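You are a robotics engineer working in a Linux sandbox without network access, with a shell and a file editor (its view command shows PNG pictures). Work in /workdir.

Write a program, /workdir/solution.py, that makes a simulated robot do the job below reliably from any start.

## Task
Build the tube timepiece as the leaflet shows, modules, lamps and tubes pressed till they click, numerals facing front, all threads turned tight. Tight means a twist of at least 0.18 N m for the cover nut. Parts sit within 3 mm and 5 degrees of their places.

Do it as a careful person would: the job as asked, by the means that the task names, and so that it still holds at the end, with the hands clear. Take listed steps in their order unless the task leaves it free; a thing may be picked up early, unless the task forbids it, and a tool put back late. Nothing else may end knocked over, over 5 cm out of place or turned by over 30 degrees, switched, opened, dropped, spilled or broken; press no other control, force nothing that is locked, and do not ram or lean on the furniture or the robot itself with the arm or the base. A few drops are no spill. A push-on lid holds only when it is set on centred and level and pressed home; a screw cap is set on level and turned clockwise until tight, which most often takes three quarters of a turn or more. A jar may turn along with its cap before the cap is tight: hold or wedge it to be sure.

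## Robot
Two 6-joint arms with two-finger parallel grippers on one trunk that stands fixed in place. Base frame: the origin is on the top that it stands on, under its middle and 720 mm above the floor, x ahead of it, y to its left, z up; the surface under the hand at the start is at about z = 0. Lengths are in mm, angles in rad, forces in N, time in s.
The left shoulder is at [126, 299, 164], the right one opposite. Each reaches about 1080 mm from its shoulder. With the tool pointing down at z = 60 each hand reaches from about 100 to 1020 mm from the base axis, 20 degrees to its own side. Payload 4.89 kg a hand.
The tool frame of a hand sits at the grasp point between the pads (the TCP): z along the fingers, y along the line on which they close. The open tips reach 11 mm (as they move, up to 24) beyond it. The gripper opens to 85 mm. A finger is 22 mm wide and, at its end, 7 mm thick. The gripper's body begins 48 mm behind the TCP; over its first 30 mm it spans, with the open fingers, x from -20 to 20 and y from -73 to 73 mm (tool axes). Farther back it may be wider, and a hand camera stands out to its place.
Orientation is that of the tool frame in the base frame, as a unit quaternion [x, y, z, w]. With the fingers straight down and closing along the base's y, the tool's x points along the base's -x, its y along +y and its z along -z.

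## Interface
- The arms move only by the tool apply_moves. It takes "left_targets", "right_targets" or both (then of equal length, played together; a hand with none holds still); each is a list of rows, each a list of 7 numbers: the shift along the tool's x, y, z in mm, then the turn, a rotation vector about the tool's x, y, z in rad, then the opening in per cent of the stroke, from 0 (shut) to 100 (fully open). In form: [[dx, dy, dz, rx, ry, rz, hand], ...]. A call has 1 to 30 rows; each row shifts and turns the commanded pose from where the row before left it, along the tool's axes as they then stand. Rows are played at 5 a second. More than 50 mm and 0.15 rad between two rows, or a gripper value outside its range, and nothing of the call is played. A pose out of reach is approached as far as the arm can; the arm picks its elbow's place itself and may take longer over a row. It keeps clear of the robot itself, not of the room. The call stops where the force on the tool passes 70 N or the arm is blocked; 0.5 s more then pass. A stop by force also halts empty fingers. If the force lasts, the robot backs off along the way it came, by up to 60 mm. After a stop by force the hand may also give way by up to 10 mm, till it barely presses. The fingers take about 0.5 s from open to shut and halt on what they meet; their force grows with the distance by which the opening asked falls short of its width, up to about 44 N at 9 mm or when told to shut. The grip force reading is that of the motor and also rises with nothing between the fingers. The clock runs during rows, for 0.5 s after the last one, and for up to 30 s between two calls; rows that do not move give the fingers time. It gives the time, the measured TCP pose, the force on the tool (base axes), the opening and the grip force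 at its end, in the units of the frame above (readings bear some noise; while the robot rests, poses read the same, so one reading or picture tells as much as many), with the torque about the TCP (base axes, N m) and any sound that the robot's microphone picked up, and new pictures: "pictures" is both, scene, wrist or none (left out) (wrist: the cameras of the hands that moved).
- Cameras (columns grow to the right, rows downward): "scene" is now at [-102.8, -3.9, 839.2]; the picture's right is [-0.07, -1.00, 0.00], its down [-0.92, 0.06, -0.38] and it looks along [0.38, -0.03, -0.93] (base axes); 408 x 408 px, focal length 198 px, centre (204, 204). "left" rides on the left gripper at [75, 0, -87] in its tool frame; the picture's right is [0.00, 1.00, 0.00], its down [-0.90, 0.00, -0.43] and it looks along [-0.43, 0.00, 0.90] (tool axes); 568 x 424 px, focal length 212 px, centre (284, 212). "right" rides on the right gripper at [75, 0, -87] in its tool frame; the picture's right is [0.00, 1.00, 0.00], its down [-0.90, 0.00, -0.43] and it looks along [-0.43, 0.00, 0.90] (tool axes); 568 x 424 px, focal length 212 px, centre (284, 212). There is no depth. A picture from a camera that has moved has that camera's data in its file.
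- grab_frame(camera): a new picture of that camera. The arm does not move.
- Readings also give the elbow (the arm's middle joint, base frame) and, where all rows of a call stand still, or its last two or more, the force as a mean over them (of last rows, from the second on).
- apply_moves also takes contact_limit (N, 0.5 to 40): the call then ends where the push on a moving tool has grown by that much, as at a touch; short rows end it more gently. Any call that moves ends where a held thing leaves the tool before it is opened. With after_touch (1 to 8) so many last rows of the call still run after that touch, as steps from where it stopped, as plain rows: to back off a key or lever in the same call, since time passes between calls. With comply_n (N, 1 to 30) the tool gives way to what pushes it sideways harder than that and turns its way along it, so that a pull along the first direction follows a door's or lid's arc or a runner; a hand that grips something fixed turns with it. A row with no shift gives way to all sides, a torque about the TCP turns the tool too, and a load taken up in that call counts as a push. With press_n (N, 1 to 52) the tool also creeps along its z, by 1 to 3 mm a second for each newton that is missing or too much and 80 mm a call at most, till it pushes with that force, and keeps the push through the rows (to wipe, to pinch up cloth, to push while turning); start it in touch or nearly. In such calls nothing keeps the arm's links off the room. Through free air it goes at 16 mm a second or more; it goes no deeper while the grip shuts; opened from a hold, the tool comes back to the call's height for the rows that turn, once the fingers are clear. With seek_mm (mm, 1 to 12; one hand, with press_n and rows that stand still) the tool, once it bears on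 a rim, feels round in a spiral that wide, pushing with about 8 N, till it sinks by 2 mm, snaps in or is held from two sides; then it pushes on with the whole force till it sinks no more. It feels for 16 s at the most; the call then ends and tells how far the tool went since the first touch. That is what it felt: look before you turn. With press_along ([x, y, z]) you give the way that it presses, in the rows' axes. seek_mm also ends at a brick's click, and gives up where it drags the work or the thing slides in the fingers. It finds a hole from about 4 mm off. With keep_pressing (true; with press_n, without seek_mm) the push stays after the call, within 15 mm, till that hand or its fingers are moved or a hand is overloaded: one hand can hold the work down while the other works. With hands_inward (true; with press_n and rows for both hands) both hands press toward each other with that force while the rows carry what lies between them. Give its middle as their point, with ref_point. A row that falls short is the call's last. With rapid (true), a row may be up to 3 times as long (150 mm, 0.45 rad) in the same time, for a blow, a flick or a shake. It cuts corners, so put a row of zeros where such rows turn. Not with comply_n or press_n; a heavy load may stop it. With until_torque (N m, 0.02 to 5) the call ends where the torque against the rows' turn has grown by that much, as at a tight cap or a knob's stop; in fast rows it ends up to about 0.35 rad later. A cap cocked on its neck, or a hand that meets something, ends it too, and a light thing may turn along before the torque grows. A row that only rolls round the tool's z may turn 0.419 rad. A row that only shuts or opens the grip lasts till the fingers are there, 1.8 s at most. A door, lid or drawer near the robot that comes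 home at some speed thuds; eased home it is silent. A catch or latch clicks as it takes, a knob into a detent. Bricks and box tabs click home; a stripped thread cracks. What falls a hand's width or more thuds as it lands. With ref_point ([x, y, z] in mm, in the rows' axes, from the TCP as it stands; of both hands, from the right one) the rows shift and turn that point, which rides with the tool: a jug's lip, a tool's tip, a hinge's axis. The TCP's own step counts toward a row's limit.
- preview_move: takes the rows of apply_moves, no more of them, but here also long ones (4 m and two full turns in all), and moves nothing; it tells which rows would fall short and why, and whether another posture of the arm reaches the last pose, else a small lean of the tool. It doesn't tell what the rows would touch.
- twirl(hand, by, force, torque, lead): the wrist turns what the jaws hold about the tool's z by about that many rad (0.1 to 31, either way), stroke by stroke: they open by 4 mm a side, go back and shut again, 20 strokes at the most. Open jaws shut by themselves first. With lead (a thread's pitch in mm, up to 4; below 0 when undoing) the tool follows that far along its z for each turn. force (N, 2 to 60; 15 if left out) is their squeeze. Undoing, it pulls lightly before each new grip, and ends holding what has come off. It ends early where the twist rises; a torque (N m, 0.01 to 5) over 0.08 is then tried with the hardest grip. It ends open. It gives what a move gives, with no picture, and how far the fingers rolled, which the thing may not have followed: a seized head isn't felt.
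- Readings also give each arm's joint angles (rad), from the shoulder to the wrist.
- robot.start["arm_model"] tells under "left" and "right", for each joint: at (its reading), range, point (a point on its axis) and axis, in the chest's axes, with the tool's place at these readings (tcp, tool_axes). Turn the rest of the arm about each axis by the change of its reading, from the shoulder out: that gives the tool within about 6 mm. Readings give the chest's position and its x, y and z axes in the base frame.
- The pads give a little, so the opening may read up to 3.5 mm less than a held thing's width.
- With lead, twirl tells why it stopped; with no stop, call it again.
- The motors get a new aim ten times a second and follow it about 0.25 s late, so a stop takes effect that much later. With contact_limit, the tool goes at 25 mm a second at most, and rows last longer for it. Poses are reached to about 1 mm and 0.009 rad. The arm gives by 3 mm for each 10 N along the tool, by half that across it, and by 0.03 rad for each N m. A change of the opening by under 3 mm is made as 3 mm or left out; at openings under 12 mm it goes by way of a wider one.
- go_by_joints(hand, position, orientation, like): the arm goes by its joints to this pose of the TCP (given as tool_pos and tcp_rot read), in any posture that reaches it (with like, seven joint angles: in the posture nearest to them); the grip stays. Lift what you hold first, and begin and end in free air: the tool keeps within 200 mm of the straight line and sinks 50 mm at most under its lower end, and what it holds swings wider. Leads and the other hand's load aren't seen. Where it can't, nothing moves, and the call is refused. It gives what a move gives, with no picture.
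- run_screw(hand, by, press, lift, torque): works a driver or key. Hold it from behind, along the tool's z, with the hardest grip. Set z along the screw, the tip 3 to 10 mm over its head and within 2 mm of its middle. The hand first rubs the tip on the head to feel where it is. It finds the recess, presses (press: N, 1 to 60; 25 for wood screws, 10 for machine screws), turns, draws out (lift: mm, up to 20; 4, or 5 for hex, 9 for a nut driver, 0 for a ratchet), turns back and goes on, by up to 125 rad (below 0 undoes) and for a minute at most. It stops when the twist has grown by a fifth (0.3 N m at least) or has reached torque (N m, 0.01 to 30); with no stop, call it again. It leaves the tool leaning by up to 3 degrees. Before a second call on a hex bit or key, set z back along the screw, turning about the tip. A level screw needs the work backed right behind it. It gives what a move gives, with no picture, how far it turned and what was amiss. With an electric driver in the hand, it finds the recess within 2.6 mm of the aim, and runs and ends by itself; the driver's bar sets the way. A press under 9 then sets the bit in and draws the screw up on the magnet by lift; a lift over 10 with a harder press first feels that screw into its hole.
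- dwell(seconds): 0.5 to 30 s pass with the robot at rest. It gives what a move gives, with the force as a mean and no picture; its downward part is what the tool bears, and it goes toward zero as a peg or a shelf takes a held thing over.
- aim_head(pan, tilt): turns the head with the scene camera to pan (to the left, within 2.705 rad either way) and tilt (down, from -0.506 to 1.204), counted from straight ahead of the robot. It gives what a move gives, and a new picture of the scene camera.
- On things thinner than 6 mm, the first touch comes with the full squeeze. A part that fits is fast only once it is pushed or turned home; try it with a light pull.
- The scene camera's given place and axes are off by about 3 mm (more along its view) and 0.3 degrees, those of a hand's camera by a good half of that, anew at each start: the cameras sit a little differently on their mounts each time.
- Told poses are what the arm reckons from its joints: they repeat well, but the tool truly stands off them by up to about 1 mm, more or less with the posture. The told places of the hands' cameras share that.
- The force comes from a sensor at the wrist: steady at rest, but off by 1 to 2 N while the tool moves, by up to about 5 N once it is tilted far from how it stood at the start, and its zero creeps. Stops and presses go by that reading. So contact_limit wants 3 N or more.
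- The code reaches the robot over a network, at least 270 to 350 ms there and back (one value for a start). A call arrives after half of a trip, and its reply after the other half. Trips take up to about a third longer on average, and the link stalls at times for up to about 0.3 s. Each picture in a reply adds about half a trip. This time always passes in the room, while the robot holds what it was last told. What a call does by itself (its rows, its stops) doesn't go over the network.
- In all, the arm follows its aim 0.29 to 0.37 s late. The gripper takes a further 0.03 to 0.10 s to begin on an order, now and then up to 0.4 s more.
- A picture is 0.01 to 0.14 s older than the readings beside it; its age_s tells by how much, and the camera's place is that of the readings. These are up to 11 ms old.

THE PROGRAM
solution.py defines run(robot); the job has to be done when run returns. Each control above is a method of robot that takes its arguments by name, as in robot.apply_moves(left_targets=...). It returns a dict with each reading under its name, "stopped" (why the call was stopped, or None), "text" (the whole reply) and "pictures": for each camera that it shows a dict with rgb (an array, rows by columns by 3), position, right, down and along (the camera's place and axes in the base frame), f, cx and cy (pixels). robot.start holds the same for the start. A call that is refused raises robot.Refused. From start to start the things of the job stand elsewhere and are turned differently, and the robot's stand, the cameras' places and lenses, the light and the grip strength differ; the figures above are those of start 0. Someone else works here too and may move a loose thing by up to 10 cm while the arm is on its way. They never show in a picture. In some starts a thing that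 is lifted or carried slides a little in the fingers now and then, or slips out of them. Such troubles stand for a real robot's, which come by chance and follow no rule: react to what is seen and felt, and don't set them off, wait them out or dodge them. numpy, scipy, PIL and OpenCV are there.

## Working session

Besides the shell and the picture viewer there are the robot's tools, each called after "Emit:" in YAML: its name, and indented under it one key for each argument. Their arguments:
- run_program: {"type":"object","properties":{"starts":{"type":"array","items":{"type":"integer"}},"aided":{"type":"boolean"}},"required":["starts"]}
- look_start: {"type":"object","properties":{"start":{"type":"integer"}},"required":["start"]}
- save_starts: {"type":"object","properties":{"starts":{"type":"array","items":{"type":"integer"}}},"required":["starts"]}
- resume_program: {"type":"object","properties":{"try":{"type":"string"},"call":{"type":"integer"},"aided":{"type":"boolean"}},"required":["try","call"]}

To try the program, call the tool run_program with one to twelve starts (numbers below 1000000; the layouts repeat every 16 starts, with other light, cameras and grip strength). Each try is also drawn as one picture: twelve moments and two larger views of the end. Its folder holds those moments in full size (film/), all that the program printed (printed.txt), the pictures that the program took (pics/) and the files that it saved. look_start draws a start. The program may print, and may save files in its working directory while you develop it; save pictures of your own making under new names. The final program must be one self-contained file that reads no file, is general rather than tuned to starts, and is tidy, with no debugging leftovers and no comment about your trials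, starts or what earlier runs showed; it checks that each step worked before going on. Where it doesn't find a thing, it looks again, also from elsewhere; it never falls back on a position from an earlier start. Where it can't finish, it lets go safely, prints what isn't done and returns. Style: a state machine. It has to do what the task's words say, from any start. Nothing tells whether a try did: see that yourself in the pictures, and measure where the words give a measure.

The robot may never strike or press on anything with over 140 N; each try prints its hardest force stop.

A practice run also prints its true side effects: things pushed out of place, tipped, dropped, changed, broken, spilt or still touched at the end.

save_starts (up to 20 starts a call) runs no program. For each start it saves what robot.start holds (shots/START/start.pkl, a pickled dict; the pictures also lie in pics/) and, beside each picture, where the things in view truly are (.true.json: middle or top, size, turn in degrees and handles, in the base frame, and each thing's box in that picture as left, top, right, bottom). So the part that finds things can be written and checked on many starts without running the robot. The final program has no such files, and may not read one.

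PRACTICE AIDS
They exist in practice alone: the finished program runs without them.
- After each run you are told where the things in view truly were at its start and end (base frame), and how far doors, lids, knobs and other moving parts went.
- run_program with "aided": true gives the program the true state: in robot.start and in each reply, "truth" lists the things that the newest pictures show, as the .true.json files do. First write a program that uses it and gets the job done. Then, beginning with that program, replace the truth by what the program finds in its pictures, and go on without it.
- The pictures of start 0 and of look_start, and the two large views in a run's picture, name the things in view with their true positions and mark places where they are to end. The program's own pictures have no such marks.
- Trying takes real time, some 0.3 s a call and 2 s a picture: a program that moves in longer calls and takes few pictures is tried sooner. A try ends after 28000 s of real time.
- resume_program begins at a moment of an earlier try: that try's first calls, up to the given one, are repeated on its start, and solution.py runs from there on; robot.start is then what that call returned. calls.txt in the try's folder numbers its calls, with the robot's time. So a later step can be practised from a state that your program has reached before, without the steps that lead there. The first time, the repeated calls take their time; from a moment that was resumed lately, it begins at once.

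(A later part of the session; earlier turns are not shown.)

View /workdir/view/a.png

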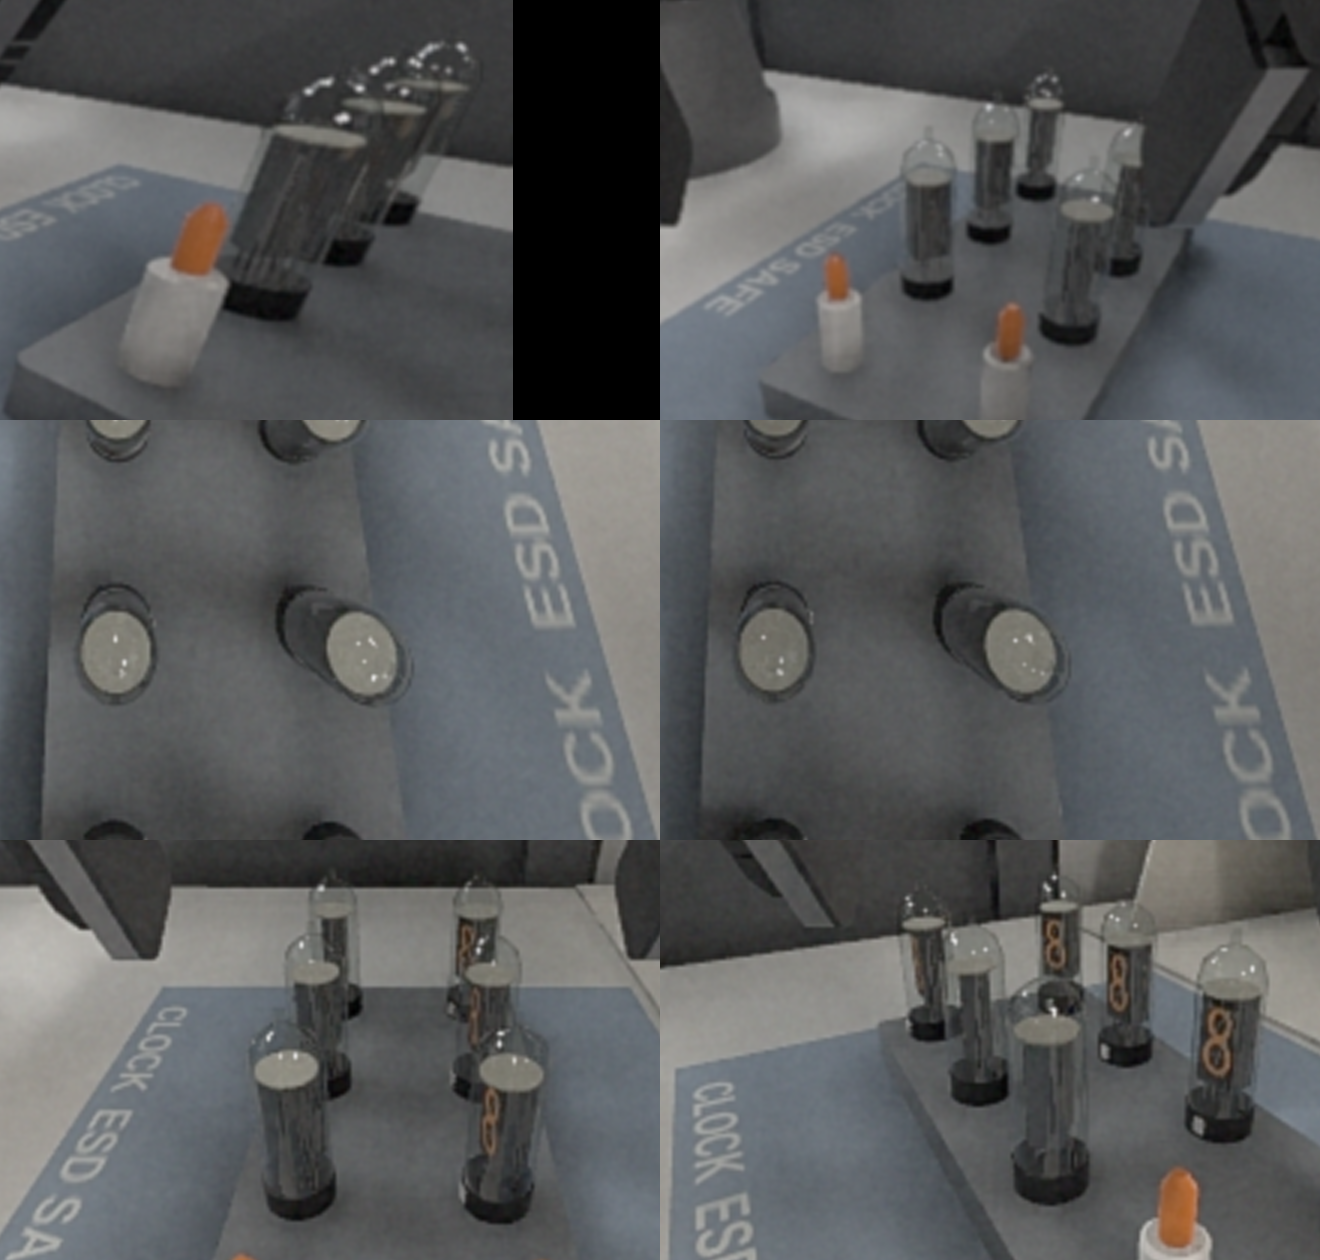

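```bash
cd /workdir && cut -c1-260 dev/e20.py | tail -32; grep -v "^  *$" runs/028_start0/printed.txt | tail -32 | cut -c1-200; head -30 runs/029_start0/printed.txt | cut -c1-170
```

```text
        p=carry(PL,(su,V0,130)); g.go(h,tool(p,yaw)); T=a.aim; print('off',p-T[:3,3])
        a.line(shifted(T,(83-130)*Z)); g.look(h,'spo%d'%k)
        a.feel(shifted(T,(50-130)*Z)); g.say(h,'ins')
        if a.measured[2,3]>60: a.press(8,seek_mm=4); g.say(h,'seek')
        a.grip(24); a.line(T); g.look(h,'spd%d'%k)
    T=tool((374,40,130),88); a.grip(55); g.go(h,T); g.look(h,'cova'); a.line(shifted(T,(32-130)*Z),20); a.grip(0); g.say(h,'cov'); g.look(h,'covb'); a.line(T); g.look(h,'covc')
    p=carry(PL,(0,V0,130)); g.go(h,tool(p,56)); T=a.aim; print('off',p-T[:3,3])
    a.line(shifted(T,(77-130)*Z)); g.look(h,'covd')
    a.feel(shifted(T,(55-130)*Z),step=1); g.say(h,'cov ins')
    if a.measured[2,3]>63: a.press(8,seek_mm=4); g.say(h,'seek')
    g.look(h,'cove'); a.grip(48); a.line(T); a.grip(85); g.look(h,'covf')
    for k,((x,y),su) in enumerate((((310,-215),-120),((242,-156),120))):
        pick_round(x,y,27,42,(-70,20),'nut')
        yaw=60 if su>0 else 30
        p=carry(PL,(su,V0,130)); g.go(h,tool(p,yaw)); T=a.aim; print('off',p-T[:3,3])
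        a.line(shifted(T,(83-130)*Z)); g.look(h,'no%d'%k)
        a.feel(shifted(T,(68-130)*Z),step=1); g.say(h,'nut ins')
        a.press(6); g.say(h,'press')
        if k==0:
            for i in range(4):
                a.reply=robot.twirl(hand=h,by=(1.5,6,20,20)[i],force=15,torque=0.3,lead=1.0); g.say(h,'twirl'); print(a.reply['text'][:600],a.joints)
                if a.reply['stopped']: break
            a.aim=a.measured; a.opening=36
        else:
            for i in range(14):
                stop=a.play([a.aim@turn(Z,20*j) for j in range(1,8)],press_n=4,until_torque=0.25); g.say(h,'turn %d'%i)
                a.aim=shifted(a.aim,(a.measured[2,3]-a.aim[2,3])*Z)
                a.grip(34)
                if stop: break
                a.play([a.aim@turn(Z,-20*j) for j in range(1,8)]); a.settle(tool((*T[:2,3],a.aim[2,3]),yaw)); a.grip(0); g.say(h,'regrip')
        a.line(shifted(a.aim,60*Z)); g.look(h,'nd%d'%k)
    g.park(h)
nut t 215.0 [ 242.1 -156.1   26.9] yaw 19.9 f [-0.4  0.5  0.8] Tz -0.01 gap 25.6 | 
off [-0.14  0.46  0.  ]
nut ins t 224.2 [104.8  -1.3  77.5] yaw 59.9 f [-1.9 -0.9 -1.8] Tz 0.02 gap 25.6 | stopped in row 6 (left hand): CONTACT
press t 226.2 [104.9  -1.6  76.9] yaw 59.8 f [-1.1 -1.5  4.5] Tz -0.03 gap 25.6 | 
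turn 0 t 228.6 [105.   -0.7  76.6] yaw -80.0 f [-1.2  2.   6. ] Tz 0.04 gap 25.6 | 
regrip t 235.3 [104.7  -0.8  77. ] yaw 59.7 f [0.8 0.  1. ] Tz -0.01 gap 25.9 | 
turn 1 t 237.7 [104.6  -1.2  76.6] yaw -80.2 f [-0.1  2.   6.1] Tz 0.02 gap 25.9 | 
regrip t 244.8 [104.7  -1.   76.9] yaw 60.0 f [-1.   0.9  0.8] Tz 0.02 gap 26.5 | 
turn 2 t 247.2 [104.8  -0.6  76.5] yaw -79.9 f [-0.7  1.   3. ] Tz 0.02 gap 26.5 | 
regrip t 253.5 [104.6  -0.7  76.4] yaw 60.3 f [-0.3  0.2  0.4] Tz 0.0 gap 25.6 | 
turn 3 t 255.9 [104.5  -0.9  76. ] yaw -80.3 f [-0.3  0.8  3.3] Tz 0.02 gap 25.6 | 
regrip t 262.3 [105.1  -0.8  75.8] yaw 59.7 f [-1.5  0.9  0.9] Tz 0.0 gap 25.9 | 
turn 4 t 264.8 [105.   -1.4  75.4] yaw -80.3 f [-1.2  1.2  3.3] Tz 0.03 gap 25.9 | 
regrip t 271.1 [104.9  -1.2  75.1] yaw 60.0 f [-0.8  0.9  0.9] Tz 0.0 gap 26.5 | 
turn 5 t 273.5 [104.8  -0.9  74.7] yaw -80.3 f [-1.3  1.5  2.9] Tz 0.02 gap 26.5 | 
regrip t 279.8 [104.7  -0.9  74.8] yaw 59.9 f [-0.9  1.   0.8] Tz 0.0 gap 25.6 | 
turn 6 t 282.2 [104.7  -0.9  74.4] yaw -80.3 f [-1.   1.8  2.8] Tz 0.03 gap 25.6 | 
regrip t 288.4 [104.5  -1.   74.7] yaw 60.1 f [-1.1  1.2  0.5] Tz 0.0 gap 25.9 | 
turn 7 t 290.8 [104.8  -0.8  74.3] yaw -80.1 f [-0.2  1.2  3.3] Tz 0.03 gap 25.9 | 
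regrip t 297.2 [104.8  -0.5  74.2] yaw 59.8 f [-0.1  0.2  0.9] Tz -0.04 gap 26.5 | 
turn 8 t 299.6 [104.8  -0.6  73.8] yaw -80.0 f [-0.3  1.5  3. ] Tz 0.03 gap 26.5 | 
regrip t 306.4 [104.5  -0.7  73.5] yaw 60.0 f [-0.9  1.2  0.9] Tz -0.02 gap 25.6 | 
turn 9 t 308.8 [104.9  -0.9  73.1] yaw -80.0 f [-1.   1.4  3. ] Tz 0.03 gap 25.6 | 
regrip t 315.2 [104.8  -0.8  73.1] yaw 60.1 f [-1.1  1.5 -0.1] Tz -0.01 gap 25.9 | 
turn 10 t 317.6 [104.7  -0.6  72.7] yaw -80.3 f [-1.2  1.8  3. ] Tz 0.03 gap 25.9 | 
regrip t 324.0 [104.6  -0.9  72.4] yaw 60.0 f [-0.7  0.5  0.8] Tz -0.01 gap 26.5 | 
turn 11 t 326.4 [104.7  -0.6  72. ] yaw -80.3 f [-0.1  1.1  3.3] Tz 0.03 gap 26.5 | 
regrip t 332.8 [104.6  -0.6  71.9] yaw 59.9 f [-1.2  1.6  1.6] Tz -0.02 gap 25.6 | 
turn 12 t 335.2 [104.5  -0.6  71.4] yaw -80.3 f [-0.8  1.4  3.2] Tz 0.0 gap 25.6 | 
regrip t 341.6 [105.   -0.7  71.2] yaw 60.0 f [-2.   1.5  0.2] Tz -0.01 gap 25.9 | 
turn 13 t 344.0 [104.8  -1.3  70.8] yaw -80.2 f [-1.8  1.3  2.7] Tz 0.02 gap 25.9 | 
regrip t 350.3 [104.5  -1.3  70.7] yaw 60.0 f [-1.4  1.4  0.2] Tz -0.01 gap 26.5 | 
start t 350.3 [104.4  -1.1  70.5] yaw 60.0 f [-1.4  1.4  0.2] Tz -0.01 gap 26.5 | 
press t 352.2 [104.5  -1.1  70.5] yaw 60.0 f [-1.2  1.9  2.9] Tz -0.01 gap 26.5 | 
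t0 t 353.4 [104.4  -1.1  70.5] yaw 50.1 f [-1.7  2.3  5.7] Tz 0.0 gap 26.5 | 
t1 t 354.6 [104.3  -1.   70.4] yaw 40.2 f [-1.7  2.5  5.5] Tz 0.02 gap 26.5 | 
t2 t 355.8 [104.3  -0.9  70.4] yaw 30.3 f [-1.8  2.6  6.1] Tz 0.03 gap 26.5 | 
t3 t 357.0 [104.3  -0.9  70.4] yaw 20.1 f [-1.3  2.4  5.3] Tz 0.02 gap 26.5 | 
t4 t 358.3 [104.3  -0.8  70.4] yaw 9.9 f [-1.1  1.6  2.6] Tz 0.0 gap 26.5 | 
t5 t 359.4 [104.3  -0.8  70.3] yaw 0.2 f [-4.7  2.2  3.5] Tz 0.01 gap 26.5 | 
t6 t 360.6 [104.3  -0.7  70.3] yaw -9.6 f [-1.4  3.1  5.8] Tz 0.0 gap 26.5 | 
t7 t 361.8 [104.3  -0.6  70.3] yaw -19.8 f [-1.1  1.9  3.1] Tz 0.0 gap 26.5 | 
t8 t 363.0 [104.4  -0.6  70.2] yaw -29.8 f [-1.1  1.9  3. ] Tz 0.0 gap 26.5 | 
t9 t 364.2 [104.8  -0.6  70.5] yaw -39.7 f [-1.   1.1  3.1] Tz 0.02 gap 26.5 | 
t10 t 365.4 [104.9  -0.6  70.5] yaw -49.8 f [-0.9  2.   2.8] Tz 0.03 gap 26.5 | 
t11 t 366.6 [104.9  -0.5  70.5] yaw -60.1 f [-0.8  1.8  3.4] Tz 0.02 gap 26.5 | 
t12 t 367.8 [105.   -0.5  70.4] yaw -69.9 f [-1.1  2.8  5.5] Tz 0.0 gap 26.5 | 
t13 t 368.9 [105.1  -0.5  70.4] yaw -79.9 f [-0.9  6.1  6.2] Tz 0.02 gap 26.5 | 
t14 t 378.7 [104.8  -1.   69.3] yaw 50.1 f [-1.2  1.4  3.8] Tz 0.01 gap 25.6 | 
t15 t 379.9 [104.8  -1.   69.2] yaw 40.0 f [0.  0.8 2.8] Tz 0.02 gap 25.6 | 
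t16 t 381.1 [104.8  -1.1  69.2] yaw 29.9 f [-0.7  2.4  6.4] Tz 0.02 gap 25.6 | 
t17 t 382.3 [104.8  -1.1  69.2] yaw 19.9 f [-0.9  0.1  2.7] Tz 0.02 gap 25.6 | 
t18 t 383.5 [104.8  -1.1  69.2] yaw 10.3 f [-0.8  0.8  5.3] Tz 0.08 gap 25.6 | 
t19 t 384.6 [104.8  -1.1  69.2] yaw 0.3 f [-1.1  2.   5.6] Tz 0.17 gap 25.6 | 
t20 t 385.9 [104.8  -1.2  69.1] yaw -4.6 f [-0.5  1.2  3.8] Tz 0.18 gap 25.6 | 
t21 t 387.1 [104.8  -1.2  69.1] yaw -9.3 f [-1.1  1.3  4.6] Tz 0.25 gap 25.6 | 
t22 t 388.5 [104.8  -1.2  69.1] yaw -14.3 f [-1.   0.8  3. ] Tz 0.25 gap 25.6 | 
t23 t 389.7 [104.8  -1.2  69. ] yaw -19.3 f [-0.5  1.7  4.3] Tz 0.39 gap 25.6 | 
t24 t 390.9 [104.8  -1.2  69. ] yaw -24.2 f [-0.7  1.5  3.6] Tz 0.44 gap 25.2 | 
t25 t 392.1 [104.8  -1.2  68.9] yaw -29.1 f [-0.4  0.7  2.7] Tz 0.43 gap 25.6 | 
plinth [186.69  88.48  -0.29] -123.54883159801413 0.8440860215053764
pick t 413.1 [302.6 272.9  47.8] yaw -91.2 f [-0.4  0.4  0.5] Tz 0.0 gap 12.1 | 
```

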